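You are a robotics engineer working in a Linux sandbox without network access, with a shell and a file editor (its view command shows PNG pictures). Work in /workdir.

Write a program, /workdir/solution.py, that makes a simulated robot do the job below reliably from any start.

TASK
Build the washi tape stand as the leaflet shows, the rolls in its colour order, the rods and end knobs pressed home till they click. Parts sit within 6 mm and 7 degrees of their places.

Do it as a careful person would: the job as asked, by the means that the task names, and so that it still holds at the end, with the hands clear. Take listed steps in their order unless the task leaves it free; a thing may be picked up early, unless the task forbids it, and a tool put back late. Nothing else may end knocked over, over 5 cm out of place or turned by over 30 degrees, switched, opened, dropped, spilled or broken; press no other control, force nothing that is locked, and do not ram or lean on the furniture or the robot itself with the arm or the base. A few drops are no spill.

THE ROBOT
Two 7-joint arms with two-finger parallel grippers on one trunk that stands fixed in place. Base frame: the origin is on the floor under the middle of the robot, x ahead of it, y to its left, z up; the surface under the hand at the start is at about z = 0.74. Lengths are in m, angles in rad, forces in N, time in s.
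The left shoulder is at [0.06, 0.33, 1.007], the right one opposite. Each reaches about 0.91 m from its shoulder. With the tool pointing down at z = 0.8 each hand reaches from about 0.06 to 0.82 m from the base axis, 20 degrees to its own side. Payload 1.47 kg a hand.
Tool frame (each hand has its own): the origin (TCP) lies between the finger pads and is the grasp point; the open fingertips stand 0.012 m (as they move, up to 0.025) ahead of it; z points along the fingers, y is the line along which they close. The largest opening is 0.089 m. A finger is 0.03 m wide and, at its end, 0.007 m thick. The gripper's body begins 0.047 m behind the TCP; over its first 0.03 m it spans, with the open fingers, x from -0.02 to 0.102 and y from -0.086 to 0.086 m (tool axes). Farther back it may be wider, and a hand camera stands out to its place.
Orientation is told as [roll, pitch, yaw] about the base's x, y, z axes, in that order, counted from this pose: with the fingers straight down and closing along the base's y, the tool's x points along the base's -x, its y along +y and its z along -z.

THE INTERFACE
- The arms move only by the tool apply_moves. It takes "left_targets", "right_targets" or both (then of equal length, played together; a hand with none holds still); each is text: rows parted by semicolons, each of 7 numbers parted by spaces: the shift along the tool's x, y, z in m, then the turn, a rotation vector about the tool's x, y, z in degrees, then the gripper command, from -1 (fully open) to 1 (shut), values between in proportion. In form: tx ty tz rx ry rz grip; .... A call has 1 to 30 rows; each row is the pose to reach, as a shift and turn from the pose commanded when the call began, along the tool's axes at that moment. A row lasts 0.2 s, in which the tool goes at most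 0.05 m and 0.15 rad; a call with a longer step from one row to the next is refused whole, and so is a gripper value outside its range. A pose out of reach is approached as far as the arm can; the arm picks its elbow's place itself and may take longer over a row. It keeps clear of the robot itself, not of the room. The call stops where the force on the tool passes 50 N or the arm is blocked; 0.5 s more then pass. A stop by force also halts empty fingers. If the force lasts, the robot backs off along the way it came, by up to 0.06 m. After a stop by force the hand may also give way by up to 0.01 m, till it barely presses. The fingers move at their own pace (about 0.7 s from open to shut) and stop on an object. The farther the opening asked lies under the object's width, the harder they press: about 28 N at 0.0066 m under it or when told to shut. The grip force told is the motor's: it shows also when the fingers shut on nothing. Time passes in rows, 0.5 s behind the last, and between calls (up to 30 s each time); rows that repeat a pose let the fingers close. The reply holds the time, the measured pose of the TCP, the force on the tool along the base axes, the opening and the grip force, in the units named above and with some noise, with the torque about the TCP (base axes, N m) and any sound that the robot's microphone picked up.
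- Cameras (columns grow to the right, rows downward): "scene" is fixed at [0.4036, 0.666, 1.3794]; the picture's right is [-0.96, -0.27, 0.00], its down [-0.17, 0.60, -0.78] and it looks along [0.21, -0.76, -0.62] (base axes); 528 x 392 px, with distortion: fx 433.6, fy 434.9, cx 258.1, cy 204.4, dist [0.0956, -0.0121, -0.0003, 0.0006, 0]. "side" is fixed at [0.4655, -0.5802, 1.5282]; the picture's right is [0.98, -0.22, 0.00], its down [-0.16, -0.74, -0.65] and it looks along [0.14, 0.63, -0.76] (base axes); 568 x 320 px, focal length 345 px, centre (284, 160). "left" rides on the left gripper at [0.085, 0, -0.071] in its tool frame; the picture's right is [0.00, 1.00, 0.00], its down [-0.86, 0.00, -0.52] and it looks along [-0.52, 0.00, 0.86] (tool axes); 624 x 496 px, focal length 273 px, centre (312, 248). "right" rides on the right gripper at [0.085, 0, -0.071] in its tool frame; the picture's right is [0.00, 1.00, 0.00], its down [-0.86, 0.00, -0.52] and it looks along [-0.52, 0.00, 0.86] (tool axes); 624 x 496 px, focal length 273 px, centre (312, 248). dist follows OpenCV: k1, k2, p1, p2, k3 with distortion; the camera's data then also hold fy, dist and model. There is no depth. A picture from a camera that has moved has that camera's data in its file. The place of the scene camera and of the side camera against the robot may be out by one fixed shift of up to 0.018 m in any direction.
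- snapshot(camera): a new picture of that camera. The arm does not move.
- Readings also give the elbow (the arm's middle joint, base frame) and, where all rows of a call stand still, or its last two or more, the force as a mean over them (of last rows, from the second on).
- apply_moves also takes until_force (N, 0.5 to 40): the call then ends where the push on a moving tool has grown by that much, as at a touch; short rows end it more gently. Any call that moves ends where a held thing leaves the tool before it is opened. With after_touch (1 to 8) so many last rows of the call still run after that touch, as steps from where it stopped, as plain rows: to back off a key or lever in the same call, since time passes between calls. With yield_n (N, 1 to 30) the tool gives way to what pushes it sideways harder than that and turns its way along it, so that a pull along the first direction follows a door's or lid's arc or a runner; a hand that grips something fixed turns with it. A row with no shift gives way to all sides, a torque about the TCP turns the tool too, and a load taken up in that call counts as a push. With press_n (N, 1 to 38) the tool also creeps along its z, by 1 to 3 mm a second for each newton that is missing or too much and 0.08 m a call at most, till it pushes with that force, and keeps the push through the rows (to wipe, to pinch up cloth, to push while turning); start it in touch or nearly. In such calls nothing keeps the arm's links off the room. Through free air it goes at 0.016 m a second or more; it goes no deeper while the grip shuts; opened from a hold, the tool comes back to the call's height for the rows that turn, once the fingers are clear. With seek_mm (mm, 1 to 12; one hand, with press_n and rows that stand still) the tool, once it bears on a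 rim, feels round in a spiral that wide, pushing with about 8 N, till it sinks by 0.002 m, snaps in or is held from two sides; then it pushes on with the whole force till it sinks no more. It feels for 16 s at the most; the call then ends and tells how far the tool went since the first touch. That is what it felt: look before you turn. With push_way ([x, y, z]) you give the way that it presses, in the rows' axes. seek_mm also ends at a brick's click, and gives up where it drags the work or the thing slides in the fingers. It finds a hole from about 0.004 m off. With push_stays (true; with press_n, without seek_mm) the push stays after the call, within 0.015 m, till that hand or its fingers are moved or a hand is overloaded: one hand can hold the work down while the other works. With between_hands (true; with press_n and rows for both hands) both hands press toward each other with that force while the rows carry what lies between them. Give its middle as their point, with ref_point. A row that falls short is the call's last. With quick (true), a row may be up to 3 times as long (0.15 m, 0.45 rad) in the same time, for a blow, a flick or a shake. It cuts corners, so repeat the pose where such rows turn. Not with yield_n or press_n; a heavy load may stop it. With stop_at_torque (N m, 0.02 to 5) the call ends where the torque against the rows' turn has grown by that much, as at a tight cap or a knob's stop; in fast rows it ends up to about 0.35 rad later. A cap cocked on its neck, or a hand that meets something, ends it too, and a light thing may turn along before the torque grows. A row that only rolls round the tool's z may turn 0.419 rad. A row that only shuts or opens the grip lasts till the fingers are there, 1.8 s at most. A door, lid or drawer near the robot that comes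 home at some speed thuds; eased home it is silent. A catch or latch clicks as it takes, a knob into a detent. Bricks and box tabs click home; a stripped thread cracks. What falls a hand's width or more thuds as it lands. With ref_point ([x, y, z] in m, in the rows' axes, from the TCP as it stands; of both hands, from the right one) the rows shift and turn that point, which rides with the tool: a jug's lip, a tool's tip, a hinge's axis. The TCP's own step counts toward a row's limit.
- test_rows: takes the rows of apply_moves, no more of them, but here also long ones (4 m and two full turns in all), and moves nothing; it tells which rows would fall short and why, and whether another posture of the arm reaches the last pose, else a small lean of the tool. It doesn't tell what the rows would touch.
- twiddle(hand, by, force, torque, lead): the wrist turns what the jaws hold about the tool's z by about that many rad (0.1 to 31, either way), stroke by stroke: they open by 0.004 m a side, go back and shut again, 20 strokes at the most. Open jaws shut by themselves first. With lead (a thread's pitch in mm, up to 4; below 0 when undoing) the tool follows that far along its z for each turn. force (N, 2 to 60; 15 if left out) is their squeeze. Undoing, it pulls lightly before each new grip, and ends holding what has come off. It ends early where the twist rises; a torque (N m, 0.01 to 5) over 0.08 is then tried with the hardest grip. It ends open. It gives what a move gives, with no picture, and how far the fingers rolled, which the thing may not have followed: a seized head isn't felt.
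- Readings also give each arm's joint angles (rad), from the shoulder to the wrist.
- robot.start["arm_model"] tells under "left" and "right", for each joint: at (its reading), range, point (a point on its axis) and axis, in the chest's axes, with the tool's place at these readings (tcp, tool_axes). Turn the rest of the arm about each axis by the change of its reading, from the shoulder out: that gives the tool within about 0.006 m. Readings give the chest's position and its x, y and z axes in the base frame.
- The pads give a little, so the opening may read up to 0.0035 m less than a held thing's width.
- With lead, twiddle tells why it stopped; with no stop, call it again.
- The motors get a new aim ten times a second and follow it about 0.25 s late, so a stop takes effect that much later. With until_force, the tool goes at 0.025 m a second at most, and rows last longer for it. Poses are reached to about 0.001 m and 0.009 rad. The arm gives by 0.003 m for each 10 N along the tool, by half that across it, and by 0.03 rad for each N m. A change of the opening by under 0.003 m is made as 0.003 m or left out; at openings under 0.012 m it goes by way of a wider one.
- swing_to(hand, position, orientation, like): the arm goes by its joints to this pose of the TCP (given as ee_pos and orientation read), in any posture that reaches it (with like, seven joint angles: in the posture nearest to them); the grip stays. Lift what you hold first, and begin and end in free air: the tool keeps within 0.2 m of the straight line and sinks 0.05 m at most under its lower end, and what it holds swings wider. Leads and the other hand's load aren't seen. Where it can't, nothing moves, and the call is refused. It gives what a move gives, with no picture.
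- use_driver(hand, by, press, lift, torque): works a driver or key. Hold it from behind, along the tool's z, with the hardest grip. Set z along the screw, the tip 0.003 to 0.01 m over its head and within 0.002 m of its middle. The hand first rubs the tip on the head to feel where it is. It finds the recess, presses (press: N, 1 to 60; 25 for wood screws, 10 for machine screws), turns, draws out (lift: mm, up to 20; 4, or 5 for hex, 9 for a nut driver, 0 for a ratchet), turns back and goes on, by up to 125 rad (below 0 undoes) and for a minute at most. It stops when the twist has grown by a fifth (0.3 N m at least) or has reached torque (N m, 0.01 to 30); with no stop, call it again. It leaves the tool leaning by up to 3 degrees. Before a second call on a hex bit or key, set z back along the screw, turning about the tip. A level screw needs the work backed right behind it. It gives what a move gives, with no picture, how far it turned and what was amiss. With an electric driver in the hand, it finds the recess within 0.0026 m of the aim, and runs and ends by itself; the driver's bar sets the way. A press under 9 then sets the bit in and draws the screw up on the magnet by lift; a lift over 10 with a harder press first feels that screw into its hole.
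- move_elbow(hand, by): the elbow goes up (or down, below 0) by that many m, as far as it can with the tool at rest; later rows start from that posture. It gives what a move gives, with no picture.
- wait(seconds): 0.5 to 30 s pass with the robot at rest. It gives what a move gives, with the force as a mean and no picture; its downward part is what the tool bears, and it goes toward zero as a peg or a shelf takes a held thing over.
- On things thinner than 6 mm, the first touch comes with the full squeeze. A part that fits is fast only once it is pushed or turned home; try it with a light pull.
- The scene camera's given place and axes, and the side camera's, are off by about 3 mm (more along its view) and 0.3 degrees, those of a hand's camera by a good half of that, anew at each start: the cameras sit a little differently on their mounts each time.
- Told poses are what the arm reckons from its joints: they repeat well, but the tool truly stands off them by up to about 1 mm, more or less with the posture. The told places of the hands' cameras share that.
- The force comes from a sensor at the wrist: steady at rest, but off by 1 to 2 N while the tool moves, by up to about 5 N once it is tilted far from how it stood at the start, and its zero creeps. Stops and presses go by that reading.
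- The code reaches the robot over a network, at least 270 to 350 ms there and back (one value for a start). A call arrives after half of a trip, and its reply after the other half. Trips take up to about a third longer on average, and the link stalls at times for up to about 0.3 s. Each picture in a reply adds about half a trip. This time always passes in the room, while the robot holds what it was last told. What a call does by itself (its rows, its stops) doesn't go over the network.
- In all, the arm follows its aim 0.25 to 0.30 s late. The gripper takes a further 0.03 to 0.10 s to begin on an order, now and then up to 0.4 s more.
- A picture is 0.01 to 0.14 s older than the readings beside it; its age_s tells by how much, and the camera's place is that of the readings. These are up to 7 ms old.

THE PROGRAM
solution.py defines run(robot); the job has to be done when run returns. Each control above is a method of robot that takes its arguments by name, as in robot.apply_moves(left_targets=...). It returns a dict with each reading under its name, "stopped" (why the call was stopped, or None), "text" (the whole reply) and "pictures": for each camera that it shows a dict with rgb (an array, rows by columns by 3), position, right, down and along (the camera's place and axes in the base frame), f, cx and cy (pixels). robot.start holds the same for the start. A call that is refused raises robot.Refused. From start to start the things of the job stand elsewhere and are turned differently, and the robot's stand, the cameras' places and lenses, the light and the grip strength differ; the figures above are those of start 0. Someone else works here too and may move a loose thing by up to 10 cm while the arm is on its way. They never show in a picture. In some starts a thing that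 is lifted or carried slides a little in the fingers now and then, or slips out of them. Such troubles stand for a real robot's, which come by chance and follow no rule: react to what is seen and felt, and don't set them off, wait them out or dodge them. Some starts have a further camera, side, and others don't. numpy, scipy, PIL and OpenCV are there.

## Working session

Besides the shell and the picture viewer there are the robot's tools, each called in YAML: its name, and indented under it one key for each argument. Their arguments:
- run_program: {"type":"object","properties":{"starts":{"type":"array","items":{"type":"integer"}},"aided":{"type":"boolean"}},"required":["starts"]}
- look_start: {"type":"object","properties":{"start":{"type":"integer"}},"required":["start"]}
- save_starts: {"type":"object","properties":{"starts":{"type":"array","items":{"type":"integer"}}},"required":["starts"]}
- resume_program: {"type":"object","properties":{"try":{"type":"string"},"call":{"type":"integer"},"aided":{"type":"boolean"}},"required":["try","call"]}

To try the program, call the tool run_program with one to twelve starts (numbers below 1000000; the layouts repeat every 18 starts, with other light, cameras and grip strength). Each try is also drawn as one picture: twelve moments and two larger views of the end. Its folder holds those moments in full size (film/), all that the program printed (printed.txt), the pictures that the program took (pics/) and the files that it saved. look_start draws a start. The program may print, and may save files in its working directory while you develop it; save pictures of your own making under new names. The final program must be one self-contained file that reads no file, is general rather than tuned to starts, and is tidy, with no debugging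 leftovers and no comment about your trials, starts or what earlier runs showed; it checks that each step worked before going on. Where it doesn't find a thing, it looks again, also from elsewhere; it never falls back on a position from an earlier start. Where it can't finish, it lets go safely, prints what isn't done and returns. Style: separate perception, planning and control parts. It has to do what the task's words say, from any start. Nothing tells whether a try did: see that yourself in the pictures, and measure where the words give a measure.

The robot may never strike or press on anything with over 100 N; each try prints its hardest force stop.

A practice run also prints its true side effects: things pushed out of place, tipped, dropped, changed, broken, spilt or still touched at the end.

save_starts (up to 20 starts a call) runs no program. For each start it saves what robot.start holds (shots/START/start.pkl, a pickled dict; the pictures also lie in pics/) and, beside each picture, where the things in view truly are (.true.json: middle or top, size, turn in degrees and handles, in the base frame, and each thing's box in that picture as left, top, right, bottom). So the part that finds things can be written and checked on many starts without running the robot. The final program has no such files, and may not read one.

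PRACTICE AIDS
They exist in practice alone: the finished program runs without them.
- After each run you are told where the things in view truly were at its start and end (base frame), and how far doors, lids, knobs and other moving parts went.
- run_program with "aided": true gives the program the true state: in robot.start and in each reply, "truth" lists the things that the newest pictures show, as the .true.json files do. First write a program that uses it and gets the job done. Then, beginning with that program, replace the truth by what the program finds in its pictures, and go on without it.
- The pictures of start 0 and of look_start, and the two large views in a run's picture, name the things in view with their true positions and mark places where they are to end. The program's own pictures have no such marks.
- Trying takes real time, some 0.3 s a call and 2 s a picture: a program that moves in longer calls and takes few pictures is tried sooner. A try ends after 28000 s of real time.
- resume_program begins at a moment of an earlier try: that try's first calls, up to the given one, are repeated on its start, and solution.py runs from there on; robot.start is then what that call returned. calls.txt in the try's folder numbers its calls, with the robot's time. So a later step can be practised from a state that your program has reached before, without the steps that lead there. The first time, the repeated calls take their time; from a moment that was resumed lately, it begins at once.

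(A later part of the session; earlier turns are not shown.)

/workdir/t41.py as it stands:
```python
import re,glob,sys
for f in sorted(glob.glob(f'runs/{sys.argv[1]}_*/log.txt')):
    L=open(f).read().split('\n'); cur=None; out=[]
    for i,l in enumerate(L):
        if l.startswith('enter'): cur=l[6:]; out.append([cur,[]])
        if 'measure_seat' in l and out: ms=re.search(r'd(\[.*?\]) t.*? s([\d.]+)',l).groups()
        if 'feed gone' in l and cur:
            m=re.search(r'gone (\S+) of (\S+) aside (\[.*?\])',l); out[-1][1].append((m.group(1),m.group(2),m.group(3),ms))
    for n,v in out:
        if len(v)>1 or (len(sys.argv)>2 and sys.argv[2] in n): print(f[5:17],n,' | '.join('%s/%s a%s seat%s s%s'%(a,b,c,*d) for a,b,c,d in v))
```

run_program:
  starts: [112,113,114,115,116,117,118,119,120,121,122,123]

```text
start 112: the program ran to its end; ended at 977 s after 525 calls; force stops 0; side effects: none; picture: runs/028_start112/film.png
truly, at the start (base frame, m): upright middle [0.548, 0.029, 0.757], turned 110.0 degrees; washi roll middle [0.669, -0.321, 0.747], turned 21.0 degrees; washi roll middle [0.63, 0.185, 0.756], turned 50.0 degrees; washi roll middle [0.751, -0.329, 0.747], turned 59.0 degrees; washi roll middle [0.781, -0.085, 0.756], turned 112.0 degrees; washi roll middle [0.747, -0.159, 0.756], turned -133.0 degrees; washi roll middle [0.611, 0.296, 0.756], turned -47.0 degrees; washi roll middle [0.661, -0.164, 0.756], turned -36.0 degrees; washi roll middle [0.565, -0.107, 0.756], turned 111.0 degrees; washi roll middle [0.569, -0.292, 0.753], turned -18.0 degrees; long rod middle [0.73, 0.3, 0.809], turned 90.0 degrees; end knob middle [0.545, 0.28, 0.757], turned 90.0 degrees; short rod middle [0.491, 0.219, 0.761], turned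 71.0 degrees; end knob middle [0.528, 0.158, 0.757], turned -91.0 degrees; project board middle [0.64, 0.05, 0.752], turned -90.0 degrees; stand base middle [0.7, 0.05, 0.764], turned -90.0 degrees
truly, at the end (base frame, m): upright middle [0.697, 0.104, 0.832], turned 89.0 degrees; washi roll middle [0.697, 0.087, 0.815], turned 0.0 degrees; washi roll middle [0.697, 0.072, 0.815], turned 0.0 degrees; washi roll middle [0.697, 0.057, 0.815], turned -1.0 degrees; washi roll middle [0.697, 0.042, 0.814], turned 0.0 degrees; washi roll middle [0.697, 0.027, 0.814], turned 180.0 degrees; washi roll middle [0.696, 0.012, 0.814], turned 180.0 degrees; washi roll middle [0.697, 0.085, 0.88], turned -179.0 degrees; washi roll middle [0.697, 0.07, 0.88], turned -11.0 degrees; washi roll middle [0.696, 0.055, 0.88], turned 0.0 degrees; long rod middle [0.697, 0.051, 0.815], turned -1.0 degrees; end knob middle [0.696, -0.005, 0.814], turned 0.0 degrees; short rod middle [0.697, 0.073, 0.881], turned -178.0 degrees; end knob middle [0.697, 0.039, 0.88], turned 179.0 degrees
short rod: the right arm has no clear way
short rod: the right arm has no clear way
The stand is built.
calls 519 shots 61 time 977.3 cpu 141

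start 113: the program ran to its end; ended at 819 s after 432 calls; force stops 0; side effects: none; picture: runs/028_start113/film.png
truly, at the start (base frame, m): upright middle [0.498, 0.014, 0.757], turned 99.0 degrees; washi roll middle [0.662, -0.294, 0.753], turned 178.0 degrees; washi roll middle [0.565, 0.182, 0.756], turned -93.0 degrees; washi roll middle [0.543, -0.352, 0.747], turned -31.0 degrees; washi roll middle [0.633, 0.175, 0.756], turned 1.0 degrees; washi roll middle [0.463, -0.288, 0.754], turned 73.0 degrees; washi roll middle [0.511, 0.291, 0.756], turned -89.0 degrees; washi roll middle [0.668, -0.156, 0.756], turned 44.0 degrees; washi roll middle [0.583, -0.152, 0.756], turned -140.0 degrees; washi roll middle [0.409, -0.074, 0.756], turned -108.0 degrees; long rod middle [0.63, 0.3, 0.809], turned 90.0 degrees; end knob middle [0.45, 0.237, 0.757], turned -56.0 degrees; short rod middle [0.378, 0.086, 0.758], turned -147.0 degrees; end knob middle [0.46, 0.171, 0.757], turned 65.0 degrees; project board middle [0.54, 0.05, 0.752], turned -90.0 degrees; stand base middle [0.6, 0.05, 0.764], turned -90.0 degrees
truly, at the end (base frame, m): upright middle [0.597, 0.1, 0.832], turned 90.0 degrees; washi roll middle [0.597, 0.084, 0.815], turned -180.0 degrees; washi roll middle [0.597, 0.069, 0.815], turned 180.0 degrees; washi roll middle [0.597, 0.054, 0.815], turned 1.0 degrees; washi roll middle [0.597, 0.039, 0.814], turned 4.0 degrees; washi roll middle [0.597, 0.024, 0.814], turned -176.0 degrees; washi roll middle [0.597, 0.009, 0.814], turned -180.0 degrees; washi roll middle [0.597, 0.082, 0.88], turned 179.0 degrees; washi roll middle [0.597, 0.067, 0.88], turned -1.0 degrees; washi roll middle [0.597, 0.052, 0.88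], turned 179.0 degrees; end knob middle [0.597, 0.035, 0.88], turned -176.0 degrees; short rod middle [0.597, 0.069, 0.881], turned -176.0 degrees; end knob middle [0.597, -0.009, 0.814], turned 1.0 degrees
The stand is built.
calls 432 shots 53 time 819.2 cpu 121

start 114: the program ran to its end; ended at 811 s after 437 calls; force stops 0; side effects: none; picture: runs/028_start114/film.png
truly, at the start (base frame, m): upright middle [0.455, -0.049, 0.757], turned -90.0 degrees; washi roll middle [0.549, -0.423, 0.747], turned -47.0 degrees; washi roll middle [0.383, -0.064, 0.755], turned 46.0 degrees; washi roll middle [0.657, -0.376, 0.756], turned 82.0 degrees; washi roll middle [0.472, -0.391, 0.753], turned -81.0 degrees; washi roll middle [0.66, -0.176, 0.756], turned 139.0 degrees; washi roll middle [0.512, 0.164, 0.756], turned 10.0 degrees; washi roll middle [0.55, -0.245, 0.756], turned -50.0 degrees; washi roll middle [0.378, -0.184, 0.753], turned 61.0 degrees; washi roll middle [0.385, -0.26, 0.755], turned 50.0 degrees; long rod middle [0.63, 0.2, 0.809], turned 90.0 degrees; end knob middle [0.445, 0.18, 0.757], turned 90.0 degrees; short rod middle [0.681, 0.082, 0.761], turned -82.0 degrees; end knob middle [0.421, 0.094, 0.757], turned 7.0 degrees; project board middle [0.54, -0.05, 0.752], turned -90.0 degrees; stand base middle [0.6, -0.05, 0.764], turned -90.0 degrees
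truly, at the end (base frame, m): upright middle [0.596, 0.002, 0.832], turned 80.0 degrees; washi roll middle [0.597, -0.015, 0.815], turned 1.0 degrees; washi roll middle [0.597, -0.03, 0.815], turned -178.0 degrees; washi roll middle [0.597, -0.045, 0.815], turned -1.0 degrees; washi roll middle [0.598, -0.06, 0.814], turned 3.0 degrees; washi roll middle [0.597, -0.075, 0.814], turned 1.0 degrees; washi roll middle [0.598, -0.09, 0.814], turned 3.0 degrees; washi roll middle [0.596, -0.017, 0.88], turned -178.0 degrees; washi roll middle [0.597, -0.032, 0.88], turned -178.0 degrees; washi roll middle [0.597, -0.047, 0.88], turned -178.0 degrees; long rod middle [0.597, -0.051, 0.815], turned 1.0 degrees; end knob middle [0.597, -0.063, 0.88], turned 177.0 degrees; short rod middle [0.597, -0.029, 0.881], turned -177.0 degrees; end knob middle [0.598, -0.107, 0.814], turned 4.0 degrees
The stand is built.
calls 437 shots 55 time 810.7 cpu 114

start 115: the program ran to its end; ended at 1015 s after 541 calls; force stops 0; side effects: none; picture: runs/028_start115/film.png
truly, at the start (base frame, m): upright middle [0.405, 0.001, 0.757], turned -90.0 degrees; washi roll middle [0.53, -0.367, 0.747], turned 66.0 degrees; washi roll middle [0.479, 0.116, 0.756], turned 1.0 degrees; washi roll middle [0.533, -0.269, 0.756], turned 50.0 degrees; washi roll middle [0.58, -0.135, 0.756], turned 90.0 degrees; washi roll middle [0.399, -0.124, 0.756], turned -3.0 degrees; washi roll middle [0.504, 0.189, 0.756], turned 165.0 degrees; washi roll middle [0.644, -0.256, 0.755], turned -46.0 degrees; washi roll middle [0.421, -0.342, 0.753], turned 116.0 degrees; washi roll middle [0.327, -0.11, 0.753], turned -161.0 degrees; long rod middle [0.58, 0.25, 0.809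], turned 90.0 degrees; end knob middle [0.418, 0.225, 0.757], turned -133.0 degrees; short rod middle [0.342, 0.168, 0.761], turned -47.0 degrees; end knob middle [0.404, 0.134, 0.757], turned -105.0 degrees; stand base middle [0.55, 0.0, 0.764], turned -90.0 degrees; project board middle [0.49, 0.0, 0.752], turned -90.0 degrees
truly, at the end (base frame, m): upright middle [0.549, 0.05, 0.832], turned 91.0 degrees; washi roll middle [0.549, 0.034, 0.815], turned -2.0 degrees; washi roll middle [0.549, 0.019, 0.815], turned 3.0 degrees; washi roll middle [0.549, 0.004, 0.815], turned 180.0 degrees; washi roll middle [0.55, -0.012, 0.814], turned 112.0 degrees; washi roll middle [0.55, -0.027, 0.814], turned -177.0 degrees; washi roll middle [0.55, -0.042, 0.814], turned -3.0 degrees; washi roll middle [0.549, 0.033, 0.88], turned 160.0 degrees; washi roll middle [0.549, 0.017, 0.88], turned -178.0 degrees; washi roll middle [0.549, 0.002, 0.88], turned 4.0 degrees; long rod middle [0.55, -0.002, 0.815], turned 1.0 degrees; end knob middle [0.55, -0.015, 0.88], turned -177.0 degrees; short rod middle [0.549, 0.019, 0.881], turned -174.0 degrees; end knob middle [0.551, -0.059, 0.814], turned -179.0 degrees; dabber middle [0.595, -0.555, 0.774], turned 90.0 degrees
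upright: the upright slipped out of the fingers
short rod: it does not go in
The stand is built.
calls 541 shots 65 time 1014.5 cpu 151

start 116: the program ran to its end; ended at 1152 s after 535 calls; force stops 0; side effects: none; picture: runs/028_start116/film.png
truly, at the start (base frame, m): upright middle [0.306, -0.09, 0.757], turned -85.0 degrees; washi roll middle [0.493, -0.369, 0.756], turned -69.0 degrees; washi roll middle [0.227, -0.039, 0.753], turned -32.0 degrees; washi roll middle [0.423, -0.368, 0.756], turned 98.0 degrees; washi roll middle [0.335, 0.057, 0.756], turned 115.0 degrees; washi roll middle [0.39, -0.185, 0.756], turned -150.0 degrees; washi roll middle [0.42, 0.162, 0.756], turned 93.0 degrees; washi roll middle [0.48, -0.26, 0.756], turned 130.0 degrees; washi roll middle [0.23, -0.289, 0.754], turned 22.0 degrees; washi roll middle [0.39, -0.26, 0.756], turned -110.0 degrees; long rod middle [0.48, 0.2, 0.809], turned 90.0 degrees; end knob middle [0.295, 0.18, 0.757], turned 90.0 degrees; short rod middle [0.531, -0.107, 0.761], turned 75.0 degrees; end knob middle [0.27, 0.112, 0.757], turned -70.0 degrees; stand base middle [0.45, -0.05, 0.764], turned -90.0 degrees; project board middle [0.39, -0.05, 0.752], turned -90.0 degrees
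truly, at the end (base frame, m): upright middle [0.449, 0.001, 0.832], turned 87.0 degrees; washi roll middle [0.449, -0.016, 0.815], turned 2.0 degrees; washi roll middle [0.449, -0.031, 0.815], turned -7.0 degrees; washi roll middle [0.449, -0.046, 0.815], turned -169.0 degrees; washi roll middle [0.449, -0.061, 0.814], turned -1.0 degrees; washi roll middle [0.449, -0.076, 0.814], turned -1.0 degrees; washi roll middle [0.449, -0.091, 0.814], turned 0.0 degrees; washi roll middle [0.449, -0.018, 0.88], turned 1.0 degrees; washi roll middle [0.449, -0.033, 0.88], turned -178.0 degrees; washi roll middle [0.448, -0.048, 0.88], turned 178.0 degrees; long rod middle [0.449, -0.052, 0.815], turned 0.0 degrees; end knob middle [0.449, -0.064, 0.88], turned -1.0 degrees; short rod middle [0.449, -0.03, 0.881], turned -1.0 degrees; end knob middle [0.449, -0.108, 0.814], turned 180.0 degrees; dabber middle [0.495, -0.605, 0.774], turned 90.0 degrees; paint middle [0.57, -0.655, 0.765], turned -90.0 degrees
first knob: the first knob slipped out of the fingers
The stand is built.
calls 535 shots 66 time 1151.8 cpu 252

start 117: the program ran to its end; ended at 975 s after 545 calls; force stops 0; side effects: none; picture: runs/028_start117/film.png
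truly, at the start (base frame, m): upright middle [0.293, 0.06, 0.757], turned -170.0 degrees; washi roll middle [0.394, -0.282, 0.747], turned -92.0 degrees; washi roll middle [0.414, 0.256, 0.756], turned -105.0 degrees; washi roll middle [0.423, -0.21, 0.756], turned 106.0 degrees; washi roll middle [0.376, -0.114, 0.756], turned -110.0 degrees; washi roll middle [0.261, 0.16, 0.756], turned 22.0 degrees; washi roll middle [0.42, 0.327, 0.756], turned 62.0 degrees; washi roll middle [0.266, -0.188, 0.756], turned 15.0 degrees; washi roll middle [0.3, -0.063, 0.756], turned -16.0 degrees; washi roll middle [0.342, -0.213, 0.756], turned -104.0 degrees; long rod middle [0.48, 0.35, 0.809], turned 90.0 degrees; end knob middle [0.317, 0.355, 0.757], turned 65.0 degrees; short rod middle [0.305, 0.282, 0.761], turned -10.0 degrees; end knob middle [0.297, 0.23, 0.757], turned 74.0 degrees; stand base middle [0.45, 0.1, 0.764], turned -90.0 degrees; project board middle [0.39, 0.1, 0.752], turned -90.0 degrees
truly, at the end (base frame, m): upright middle [0.45, 0.15, 0.832], turned 90.0 degrees; washi roll middle [0.449, 0.135, 0.815], turned 57.0 degrees; washi roll middle [0.45, 0.12, 0.815], turned -179.0 degrees; washi roll middle [0.45, 0.105, 0.815], turned -176.0 degrees; washi roll middle [0.45, 0.09, 0.814], turned 180.0 degrees; washi roll middle [0.45, 0.075, 0.814], turned -179.0 degrees; washi roll middle [0.45, 0.06, 0.814], turned 2.0 degrees; washi roll middle [0.45, 0.131, 0.88], turned 0.0 degrees; washi roll middle [0.45, 0.116, 0.88], turned 2.0 degrees; washi roll middle [0.45, 0.101, 0.88], turned 178.0 degrees; long rod middle [0.45, 0.098, 0.815], turned 1.0 degrees; end knob middle [0.45, 0.085, 0.88], turned 179.0 degrees; short rod middle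 [0.45, 0.119, 0.881], turned -1.0 degrees; end knob middle [0.45, 0.041, 0.814], turned 179.0 degrees; dabber middle [0.495, -0.455, 0.774], turned 90.0 degrees; paint middle [0.57, -0.505, 0.765], turned -90.0 degrees
short rod: the fingers met something on their way down
short rod: it does not go in
The stand is built.
calls 545 shots 65 time 975.1 cpu 133

start 118: the program ran to its end; ended at 871 s after 431 calls; force stops 0; side effects: none; picture: runs/028_start118/film.png
truly, at the start (base frame, m): upright middle [0.305, 0.001, 0.757], turned -90.0 degrees; washi roll middle [0.507, -0.335, 0.755], turned -162.0 degrees; washi roll middle [0.432, 0.126, 0.756], turned 145.0 degrees; washi roll middle [0.414, -0.274, 0.756], turned 1.0 degrees; washi roll middle [0.48, -0.135, 0.756], turned 90.0 degrees; washi roll middle [0.27, -0.13, 0.756], turned -98.0 degrees; washi roll middle [0.38, 0.21, 0.756], turned 10.0 degrees; washi roll middle [0.527, -0.217, 0.756], turned -166.0 degrees; washi roll middle [0.396, -0.14, 0.756], turned -30.0 degrees; washi roll middle [0.307, -0.329, 0.756], turned 141.0 degrees; long rod middle [0.48, 0.25, 0.809], turned 90.0 degrees; end knob middle [0.295, 0.23, 0.757], turned 90.0 degrees; short rod middle [0.53, 0.076, 0.761], turned 75.0 degrees; end knob middle [0.295, 0.155, 0.757], turned 90.0 degrees; stand base middle [0.45, 0.0, 0.764], turned -90.0 degrees; project board middle [0.39, 0.0, 0.752], turned -90.0 degrees
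truly, at the end (base frame, m): upright middle [0.449, 0.05, 0.832], turned 91.0 degrees; washi roll middle [0.449, 0.034, 0.815], turned 180.0 degrees; washi roll middle [0.449, 0.019, 0.815], turned -176.0 degrees; washi roll middle [0.449, 0.004, 0.815], turned -180.0 degrees; washi roll middle [0.449, -0.011, 0.814], turned 174.0 degrees; washi roll middle [0.449, -0.027, 0.814], turned 178.0 degrees; washi roll middle [0.449, -0.042, 0.814], turned 174.0 degrees; washi roll middle [0.449, 0.032, 0.88], turned -179.0 degrees; washi roll middle [0.449, 0.017, 0.88], turned -179.0 degrees; washi roll middle [0.449, 0.002, 0.88], turned -179.0 degrees; long rod middle [0.449, -0.002, 0.815], turned 1.0 degrees; end knob middle [0.449, -0.015, 0.88], turned 176.0 degrees; short rod middle [0.449, 0.019, 0.881], turned -178.0 degrees; end knob middle [0.449, -0.059, 0.814], turned 0.0 degrees; dabber middle [0.495, -0.555, 0.774], turned 90.0 degrees; paint middle [0.57, -0.605, 0.765], turned -90.0 degrees
blue: the right arm has no clear way
The stand is built.
calls 431 shots 54 time 871.3 cpu 150

start 119: the program ran to its end; ended at 990 s after 481 calls; force stops 0; side effects: none; picture: runs/028_start119/film.png
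truly, at the start (base frame, m): upright middle [0.355, 0.051, 0.757], turned -90.0 degrees; washi roll middle [0.517, -0.322, 0.747], turned -127.0 degrees; washi roll middle [0.436, 0.171, 0.756], turned -6.0 degrees; washi roll middle [0.433, -0.289, 0.754], turned -92.0 degrees; washi roll middle [0.53, -0.085, 0.756], turned 90.0 degrees; washi roll middle [0.334, -0.242, 0.756], turned 4.0 degrees; washi roll middle [0.281, 0.3, 0.754], turned -116.0 degrees; washi roll middle [0.459, -0.162, 0.756], turned -169.0 degrees; washi roll middle [0.346, -0.073, 0.756], turned 167.0 degrees; washi roll middle [0.287, 0.053, 0.756], turned 79.0 degrees; long rod middle [0.53, 0.3, 0.809], turned 90.0 degrees; end knob middle [0.369, 0.265, 0.757], turned -172.0 degrees; short rod middle [0.566, 0.257, 0.761], turned 15.0 degrees; end knob middle [0.359, 0.165, 0.757], turned 18.0 degrees; stand base middle [0.5, 0.05, 0.764], turned -90.0 degrees; project board middle [0.44, 0.05, 0.752], turned -90.0 degrees
truly, at the end (base frame, m): upright middle [0.498, 0.102, 0.832], turned 91.0 degrees; washi roll middle [0.498, 0.086, 0.815], turned 179.0 degrees; washi roll middle [0.499, 0.071, 0.815], turned 177.0 degrees; washi roll middle [0.499, 0.055, 0.815], turned 2.0 degrees; washi roll middle [0.499, 0.04, 0.814], turned 38.0 degrees; washi roll middle [0.499, 0.025, 0.814], turned 1.0 degrees; washi roll middle [0.499, 0.01, 0.814], turned 1.0 degrees; washi roll middle [0.498, 0.085, 0.88], turned 1.0 degrees; washi roll middle [0.499, 0.07, 0.88], turned 1.0 degrees; washi roll middle [0.499, 0.055, 0.88], turned -179.0 degrees; long rod middle [0.499, 0.049, 0.815], turned 1.0 degrees; end knob middle [0.499, 0.037, 0.88], turned -2.0 degrees; short rod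 middle [0.499, 0.071, 0.881], turned -1.0 degrees; end knob middle [0.499, -0.007, 0.814], turned 9.0 degrees; dabber middle [0.545, -0.505, 0.774], turned 90.0 degrees; paint middle [0.62, -0.555, 0.765], turned -90.0 degrees
upright: the upright slipped out of the fingers
The stand is built.
calls 481 shots 60 time 990.1 cpu 161

start 120: the program ran to its end; ended at 980 s after 487 calls; force stops 0; side effects: none; picture: runs/028_start120/film.png
truly, at the start (base frame, m): upright middle [0.305, 0.001, 0.757], turned -90.0 degrees; washi roll middle [0.476, -0.344, 0.753], turned 149.0 degrees; washi roll middle [0.536, 0.112, 0.756], turned 94.0 degrees; washi roll middle [0.374, -0.284, 0.756], turned -152.0 degrees; washi roll middle [0.297, -0.135, 0.756], turned -139.0 degrees; washi roll middle [0.513, -0.129, 0.756], turned 45.0 degrees; washi roll middle [0.418, 0.233, 0.756], turned 105.0 degrees; washi roll middle [0.443, -0.218, 0.756], turned 7.0 degrees; washi roll middle [0.231, -0.248, 0.754], turned -52.0 degrees; washi roll middle [0.429, -0.126, 0.756], turned 115.0 degrees; long rod middle [0.48, 0.25, 0.809], turned 90.0 degrees; end knob middle [0.295, 0.23, 0.757], turned 90.0 degrees; short rod middle [0.53, 0.199, 0.761], turned -90.0 degrees; end knob middle [0.295, 0.155, 0.757], turned 90.0 degrees; stand base middle [0.45, 0.0, 0.764], turned -90.0 degrees; leaflet middle [0.675, -0.05, 0.873], turned -88.0 degrees
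truly, at the end (base frame, m): upright middle [0.45, 0.05, 0.832], turned 91.0 degrees; washi roll middle [0.45, 0.033, 0.815], turned -179.0 degrees; washi roll middle [0.45, 0.018, 0.815], turned 0.0 degrees; washi roll middle [0.45, 0.003, 0.815], turned 0.0 degrees; washi roll middle [0.451, -0.012, 0.814], turned 1.0 degrees; washi roll middle [0.451, -0.027, 0.814], turned -180.0 degrees; washi roll middle [0.451, -0.042, 0.814], turned 1.0 degrees; washi roll middle [0.45, 0.031, 0.88], turned -179.0 degrees; washi roll middle [0.45, 0.016, 0.88], turned 0.0 degrees; washi roll middle [0.45, 0.001, 0.88], turned 4.0 degrees; long rod middle [0.45, -0.003, 0.815], turned 1.0 degrees; end knob middle [0.451, -0.015, 0.88], turned 177.0 degrees; short rod middle [0.45, 0.019, 0.881], turned -178.0 degrees; end knob middle [0.451, -0.059, 0.814], turned 1.0 degrees; dabber middle [0.495, -0.555, 0.774], turned 90.0 degrees; paint middle [0.57, -0.605, 0.765], turned -90.0 degrees
pink: the fingers did not close on it
The stand is built.
calls 487 shots 62 time 980.0 cpu 197

start 121: the program ran to its end; ended at 782 s after 419 calls; force stops 0; side effects: none; picture: runs/028_start121/film.png
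truly, at the start (base frame, m): upright middle [0.405, 0.11, 0.757], turned -86.0 degrees; washi roll middle [0.433, -0.286, 0.747], turned -138.0 degrees; washi roll middle [0.415, 0.264, 0.756], turned 68.0 degrees; washi roll middle [0.491, -0.179, 0.756], turned -6.0 degrees; washi roll middle [0.53, -0.035, 0.756], turned 90.0 degrees; washi roll middle [0.599, -0.183, 0.754], turned -25.0 degrees; washi roll middle [0.301, 0.334, 0.756], turned -136.0 degrees; washi roll middle [0.388, -0.019, 0.756], turned -37.0 degrees; washi roll middle [0.287, 0.123, 0.756], turned -56.0 degrees; washi roll middle [0.404, -0.191, 0.756], turned -112.0 degrees; long rod middle [0.53, 0.35, 0.809], turned 90.0 degrees; end knob middle [0.365, 0.337, 0.757], turned 86.0 degrees; short rod middle [0.451, -0.014, 0.761], turned 29.0 degrees; end knob middle [0.345, 0.255, 0.757], turned 90.0 degrees; woodblock middle [0.625, -0.4, 0.752], turned -85.0 degrees; dabber middle [0.545, -0.455, 0.774], turned 90.0 degrees
truly, at the end (base frame, m): upright middle [0.5, 0.15, 0.832], turned 91.0 degrees; washi roll middle [0.5, 0.134, 0.815], turned 179.0 degrees; washi roll middle [0.5, 0.119, 0.815], turned 2.0 degrees; washi roll middle [0.5, 0.104, 0.815], turned -179.0 degrees; washi roll middle [0.5, 0.089, 0.814], turned 51.0 degrees; washi roll middle [0.5, 0.074, 0.814], turned -180.0 degrees; washi roll middle [0.5, 0.059, 0.814], turned 0.0 degrees; washi roll middle [0.5, 0.131, 0.88], turned 6.0 degrees; washi roll middle [0.5, 0.116, 0.88], turned -1.0 degrees; washi roll middle [0.5, 0.101, 0.88], turned 179.0 degrees; long rod middle [0.5, 0.097, 0.815], turned 1.0 degrees; end knob middle [0.5, 0.085, 0.88], turned 177.0 degrees; short rod middle [0.5, 0.119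, 0.881], turned -1.0 degrees; end knob middle [0.5, 0.041, 0.814], turned 177.0 degrees; dabber middle [0.545, -0.455, 0.774], turned 90.0 degrees
The stand is built.
calls 419 shots 53 time 781.8 cpu 99

start 122: the program ran to its end; ended at 968 s after 501 calls; force stops 0; side effects: none; picture: runs/028_start122/film.png
truly, at the start (base frame, m): upright middle [0.355, 0.101, 0.757], turned -90.0 degrees; washi roll middle [0.557, -0.238, 0.754], turned 120.0 degrees; washi roll middle [0.282, 0.233, 0.754], turned 112.0 degrees; washi roll middle [0.444, -0.225, 0.756], turned -4.0 degrees; washi roll middle [0.533, -0.075, 0.756], turned 37.0 degrees; washi roll middle [0.518, 0.243, 0.756], turned -84.0 degrees; washi roll middle [0.601, 0.415, 0.754], turned 151.0 degrees; washi roll middle [0.325, -0.21, 0.756], turned -120.0 degrees; washi roll middle [0.411, -0.116, 0.756], turned -74.0 degrees; washi roll middle [0.527, -0.146, 0.756], turned 95.0 degrees; long rod middle [0.53, 0.35, 0.809], turned 90.0 degrees; end knob middle [0.345, 0.33, 0.757], turned 90.0 degrees; short rod middle [0.61, 0.248, 0.752], turned -19.0 degrees; end knob middle [0.345, 0.255, 0.757], turned 90.0 degrees; stand base middle [0.5, 0.1, 0.764], turned -90.0 degrees; project board middle [0.44, 0.1, 0.752], turned -90.0 degrees
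truly, at the end (base frame, m): upright middle [0.5, 0.149, 0.832], turned 90.0 degrees; washi roll middle [0.5, 0.134, 0.815], turned -178.0 degrees; washi roll middle [0.5, 0.119, 0.815], turned 180.0 degrees; washi roll middle [0.501, 0.104, 0.815], turned 1.0 degrees; washi roll middle [0.501, 0.089, 0.814], turned 180.0 degrees; washi roll middle [0.501, 0.074, 0.814], turned -179.0 degrees; washi roll middle [0.501, 0.059, 0.814], turned -1.0 degrees; washi roll middle [0.5, 0.132, 0.88], turned 180.0 degrees; washi roll middle [0.501, 0.116, 0.88], turned 177.0 degrees; washi roll middle [0.501, 0.101, 0.88], turned -3.0 degrees; long rod middle [0.501, 0.097, 0.815], turned 1.0 degrees; end knob middle [0.501, 0.085, 0.88], turned 176.0 degrees; short rod middle [0.501, 0.118, 0.881], turned -180.0 degrees; end knob middle [0.501, 0.041, 0.814], turned 176.0 degrees; dabber middle [0.545, -0.455, 0.774], turned 90.0 degrees
The stand is built.
calls 501 shots 60 time 968.0 cpu 172

start 123: the program ran to its end; ended at 859 s after 446 calls; force stops 0; side effects: none; picture: runs/028_start123/film.png
truly, at the start (base frame, m): upright middle [0.355, 0.074, 0.757], turned -91.0 degrees; washi roll middle [0.465, -0.165, 0.756], turned 144.0 degrees; washi roll middle [0.43, 0.285, 0.756], turned 50.0 degrees; washi roll middle [0.559, -0.232, 0.747], turned 151.0 degrees; washi roll middle [0.416, -0.083, 0.756], turned 33.0 degrees; washi roll middle [0.28, 0.303, 0.754], turned 34.0 degrees; washi roll middle [0.449, 0.401, 0.756], turned -167.0 degrees; washi roll middle [0.575, -0.092, 0.756], turned 35.0 degrees; washi roll middle [0.295, 0.21, 0.756], turned 86.0 degrees; washi roll middle [0.345, -0.062, 0.756], turned -167.0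 degrees; long rod middle [0.53, 0.4, 0.809], turned 90.0 degrees; end knob middle [0.345, 0.38, 0.757], turned 90.0 degrees; short rod middle [0.57, 0.456, 0.761], turned -60.0 degrees; end knob middle [0.345, 0.305, 0.757], turned 90.0 degrees; stand base middle [0.5, 0.15, 0.764], turned -90.0 degrees; project board middle [0.44, 0.15, 0.752], turned -90.0 degrees
truly, at the end (base frame, m): upright middle [0.502, 0.199, 0.832], turned 90.0 degrees; washi roll middle [0.502, 0.183, 0.815], turned -177.0 degrees; washi roll middle [0.502, 0.168, 0.815], turned 3.0 degrees; washi roll middle [0.502, 0.153, 0.815], turned -178.0 degrees; washi roll middle [0.502, 0.138, 0.814], turned -180.0 degrees; washi roll middle [0.502, 0.123, 0.814], turned -180.0 degrees; washi roll middle [0.502, 0.108, 0.814], turned -1.0 degrees; washi roll middle [0.502, 0.181, 0.88], turned 180.0 degrees; washi roll middle [0.502, 0.166, 0.88], turned 179.0 degrees; washi roll middle [0.502, 0.151, 0.88], turned -179.0 degrees; long rod middle [0.502, 0.147, 0.815], turned 1.0 degrees; end knob middle [0.502, 0.135, 0.88], turned 177.0 degrees; short rod middle [0.502, 0.168, 0.881], turned -5.0 degrees; end knob middle [0.502, 0.091, 0.814], turned 176.0 degrees; dabber middle [0.545, -0.405, 0.774], turned 90.0 degrees
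The stand is built.
calls 446 shots 55 time 858.9 cpu 125
```

```bash
cd /workdir; cat t8_028.txt | cut -c1-220; ls runs/027_start108 runs/027_start108/film; python3 t41.py 028 | cut -c1-420
```

```text
0 [0.7  0.05] upr:5.2 lon:relaylw241.6 sho:relaylw242.7 red:3.4 ora:P4.6 yel:3.4 gre:3.3 blu:3.1 pur:P4.3 pin:3.3 tea:3.1 bla:3.2 fir:P3.8 sec:P3.3 t=124
1 [0.45 0.1 ] upr:6.2 lon:P3.7 sho:relayrw242.8n red:3.2 ora:P7.5 yel:3.3 gre:relayrw446.2n blu:3.4 pur:P4.5 pin:3.4 tea:3.1 bla:2.9 fir:3.8 sec:P3.5 t=229
2 [0.55 0.1 ] upr:3.1 lon:P4.0 sho:relaylw241.7 red:3.6 ora:P3.8 yel:3.0 gre:3.6 blu:3.2 pur:P4.0 pin:3.1 tea:2.9 bla:3.2 fir:3.8 sec:3.6 t=93
3 [0.55 0.1 ] upr:4.6 lon:P3.8 sho:relaylw242.4 red:3.5 ora:P3.7 yel:3.0 gre:3.4 blu:3.6 pur:9.8 pin:3.1 tea:3.2 bla:3.0 fir:3.8 sec:3.6 t=104
4 [0.7  0.05] upr:3.5 lon:relaylw241.6 sho:5.1 red:3.7 ora:P4.1 yel:3.5 gre:3.8 blu:3.8 pur:P4.2 pin:3.3 tea:3.1 bla:3.3 fir:3.4 sec:P3.5 t=95
5 [0.6  0.05] upr:5.7 lon:P4.0 sho:3.3 red:3.2 ora:P4.2 yel:3.3 gre:P7.3 blu:3.0 pur:P3.6 pin:3.2 tea:2.9 bla:2.7 fir:3.7 sec:P3.2 t=59
6 [ 0.6  -0.05] upr:3.9 lon:P3.6 sho:relayrw675.1 red:3.4 ora:2.9 yel:3.0 gre:2.9 blu:3.3 pur:P3.3 pin:2.7 tea:3.8 bla:relayrw443.2 fir:4.7 sec:3.8 t=66
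7 [ 0.55 -0.  ] upr:3.7 lon:P3.6 sho:P3.4 red:3.3 ora:P3.9 yel:2.8 gre:2.9 blu:2.9 pur:P3.3 pin:2.9 tea:2.8 bla:3.0 fir:3.3 sec:P3.3 t=52
8 [ 0.45 -0.05] upr:3.8 lon:P3.6 sho:6.4n red:3.8 ora:3.1 yel:3.1 gre:3.4 blu:3.1 pur:P3.4 pin:2.8 tea:relaylw443.3 bla:2.9 fir:4.0 sec:4.2 t=64
9 [0.45 0.1 ] upr:3.5 lon:P3.9 sho:P6.6 red:3.8 ora:P4.3 yel:3.3 gre:3.1 blu:3.3 pur:P4.0 pin:3.5 tea:3.1 bla:3.2 fir:5.5 sec:6.1 t=41
10 [ 0.45 -0.  ] upr:3.8 lon:P3.8 sho:P7.7n red:3.1 ora:P5.3 yel:3.0 gre:3.1 blu:3.1 pur:P3.5 pin:3.1 tea:3.0 bla:3.3 fir:4.0 sec:P3.3 t=53
11 [0.5  0.05] upr:4.9 lon:P3.6 sho:relayrw673.9 red:3.4 ora:P5.4 yel:3.0 gre:3.2 blu:3.2 pur:3.8 pin:2.8 tea:2.9 bla:2.8 fir:3.4 sec:P3.5 t=57
12 [0.45 0.  ] upr:3.8 lon:P3.7 sho:relayrw242.6 red:3.0 ora:P4.8 yel:3.2 gre:3.2 blu:3.3 pur:P3.7 pin:2.8 tea:5.3 bla:3.2 fir:4.0 sec:P3.3 t=59
13 [0.5 0.1] upr:7.2 lon:P3.8 sho:3.8 red:3.5 ora:5.6 yel:3.1 gre:3.1 blu:3.3 pur:4.6 pin:3.0 tea:3.0 bla:2.9 fir:4.7 sec:P3.4 t=29
14 [0.5 0.1] upr:4.3 lon:P3.6 sho:XXX red:3.2 ora:3.7 yel:3.1 gre:3.3 blu:relaylw441.2 pur:relaylw441.3 pin:3.1 tea:2.9 bla:2.9 fir:3.8 sec:P3.3 t=81
15 [0.5  0.15] upr:4.0 lon:P4.2 sho:relaylw241.2 red:3.0 ora:P4.3 yel:3.2 gre:3.1 blu:3.6 pur:P4.1 pin:3.3 tea:3.1 bla:2.9 fir:4.7 sec:P3.4 t=55
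16 [ 0.45 -0.  ] upr:3.8 lon:P3.7 sho:relayrw244.0 red:3.5 ora:P3.6 yel:3.0 gre:3.0 blu:3.2 pur:relayrw443.0 pin:3.3 tea:3.0 bla:2.9 fir:3.9 sec:P3.5 t=55
17 [0.6  0.15] upr:5.0 lon:relaylw241.7 sho:relaylw242.4 red:3.3 ora:3.8 yel:3.0 gre:3.6 blu:3.4 pur:4.6 pin:3.0 tea:3.3 bla:2.9 fir:3.7 sec:P5.7n t=107
runs/027_start108:
calls.txt
film
film.png
log.pkl
log.txt
pics
printed.txt
solution.py

runs/027_start108/film:
00_0s.png
01_44s.png
02_94s.png
03_136s.png
04_228s.png
05_285s.png
06_392s.png
07_488s.png
08_676s.png
09_930s.png
10_1035s.png
11_1170s.png
028_start112 upright 3.9/29.0 a[-0.2 -0.1 0.0] seat[-2.0 0.2 3.2] s0.92 | 3.7/3.9 a[0.0 0.0 0.0] seat[-2.0 0.2 3.2] s0.92 | 4.3/29.0 a[-0.1 -0.1 0.0] seat[-2.0 0.1 3.6] s0.97 | 3.6/4.3 a[0.0 0.0 0.0] seat[-2.0 0.1 3.6] s0.97 | 5.9/29.0 a[-0.5 -0.2 0.0] seat[-2.0 0.2 3.3] s0.92 | 7.1/5.9 a[0.6 0.2 -0.0] seat[-2.0 0.2 3.3] s0.92 | 4.3/29.0 a[0.0 -0.0 0.0] seat[-2.0 0.2 3.1] s0.97 | 5.5/4.3 a[-0.1 -0.0 0.0] seat[-2.0 0.
028_start112 first knob 17.1/17.0 a[-2.5 0.0 2.1] seat[-2.4 -2.7 2.1] s0.86 | 10.9/17.0 a[-1.9 0.0 1.8] seat[0.6 -0.1 -0.5] s0.37
028_start115 short rod 2.7/21.0 a[-0.2 -0.0 1.1] seat[-1.9 0.5 2.9] s0.80 | 2.9/2.7 a[-0.0 0.0 0.0] seat[-1.9 0.5 2.9] s0.80 | 3.2/21.0 a[-0.5 -0.0 1.2] seat[-1.9 0.2 3.4] s0.78 | 3.5/3.2 a[-0.0 0.0 0.0] seat[-1.9 0.2 3.4] s0.78 | 3.4/21.0 a[-1.1 0.0 1.3] seat[-2.0 0.2 3.2] s0.92 | 4.2/3.4 a[0.0 -0.0 0.0] seat[-2.0 0.2 3.2] s0.92 | 2.1/21.0 a[-1.1 0.0 0.9] seat[-2.0 0.5 3.2] s0.93 | 1.6/2.1 a[-0.0 0.0 -0.0] seat[-2.0
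028_start115 short rod 2.7/21.0 a[-0.7 -0.0 1.1] seat[-1.9 0.2 3.6] s0.93 | 4.2/2.7 a[0.0 0.0 -0.0] seat[-1.9 0.2 3.6] s0.93 | 3.1/21.0 a[-1.4 0.0 1.5] seat[0.2 0.7 1.8] s0.13 | 4.4/3.1 a[-0.0 0.0 -0.0] seat[0.2 0.7 1.8] s0.13 | 15.8/21.0 a[-1.9 0.0 1.1] seat[-1.9 0.3 3.6] s0.93
028_start116 short rod 2.8/21.0 a[-0.6 0.0 0.8] seat[-2.0 -0.5 -1.8] s0.69 | 3.9/2.8 a[-0.0 0.0 -0.0] seat[-2.0 -0.5 -1.8] s0.69 | 13.8/21.0 a[-0.8 0.0 2.3] seat[-1.9 -0.5 -1.3] s0.73
028_start117 short rod 4.4/21.0 a[-0.7 -0.0 1.5] seat[-1.8 -0.3 3.0] s0.89 | 4.6/4.4 a[0.0 0.0 0.0] seat[-1.8 -0.3 3.0] s0.89 | 2.1/21.0 a[-1.2 -0.0 1.4] seat[-1.5 0.2 2.8] s0.83 | 2.9/2.1 a[0.0 0.0 0.0] seat[-1.5 0.2 2.8] s0.83 | 3.1/21.0 a[-0.3 -0.0 0.9] seat[-1.5 0.7 3.1] s0.86 | 3.8/3.1 a[0.0 -0.0 0.0] seat[-1.5 0.7 3.1] s0.86 | 3.0/21.0 a[-0.3 -0.0 0.6] seat[-1.6 0.6 3.2] s0.90 | 2.6/3.0 a[0.0 0.0 0.0] seat[-1.6
028_start117 short rod 3.4/21.0 a[-0.7 -0.0 1.4] seat[-1.8 0.1 3.2] s0.90 | 4.2/3.4 a[-0.0 0.0 -0.0] seat[-1.8 0.1 3.2] s0.90 | 3.5/21.0 a[-1.0 -0.0 1.7] seat[-1.7 0.3 3.3] s0.93 | 5.6/3.5 a[-0.0 0.0 0.0] seat[-1.7 0.3 3.3] s0.93 | 3.7/21.0 a[-0.7 -0.0 1.3] seat[-1.5 0.5 3.8] s0.89 | 4.2/3.7 a[-0.0 0.0 0.0] seat[-1.5 0.5 3.8] s0.89 | 15.3/21.0 a[-1.1 -0.0 2.5] seat[-1.8 0.3 3.9] s0.93
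028_start119 short rod 3.5/21.0 a[-0.7 -0.0 1.3] seat[-1.9 0.1 3.3] s0.82 | 4.2/3.5 a[0.0 0.0 0.0] seat[-1.9 0.1 3.3] s0.82 | 16.2/21.0 a[-2.8 -0.0 3.4] seat[-0.1 0.9 1.7] s0.16
028_start122 long rod 5.2/21.0 a[-1.1 -0.0 1.5] seat[-1.9 -0.4 -0.0] s0.86 | 5.3/5.2 a[-0.0 0.0 -0.0] seat[-1.9 -0.4 -0.0] s0.86 | 4.5/21.0 a[-0.9 -0.0 1.9] seat[-2.0 0.2 -0.0] s0.84 | 5.8/4.5 a[-0.0 0.0 0.0] seat[-2.0 0.2 -0.0] s0.84 | 14.9/21.0 a[-1.8 0.0 2.7] seat[-2.0 0.9 -0.0] s0.85
```

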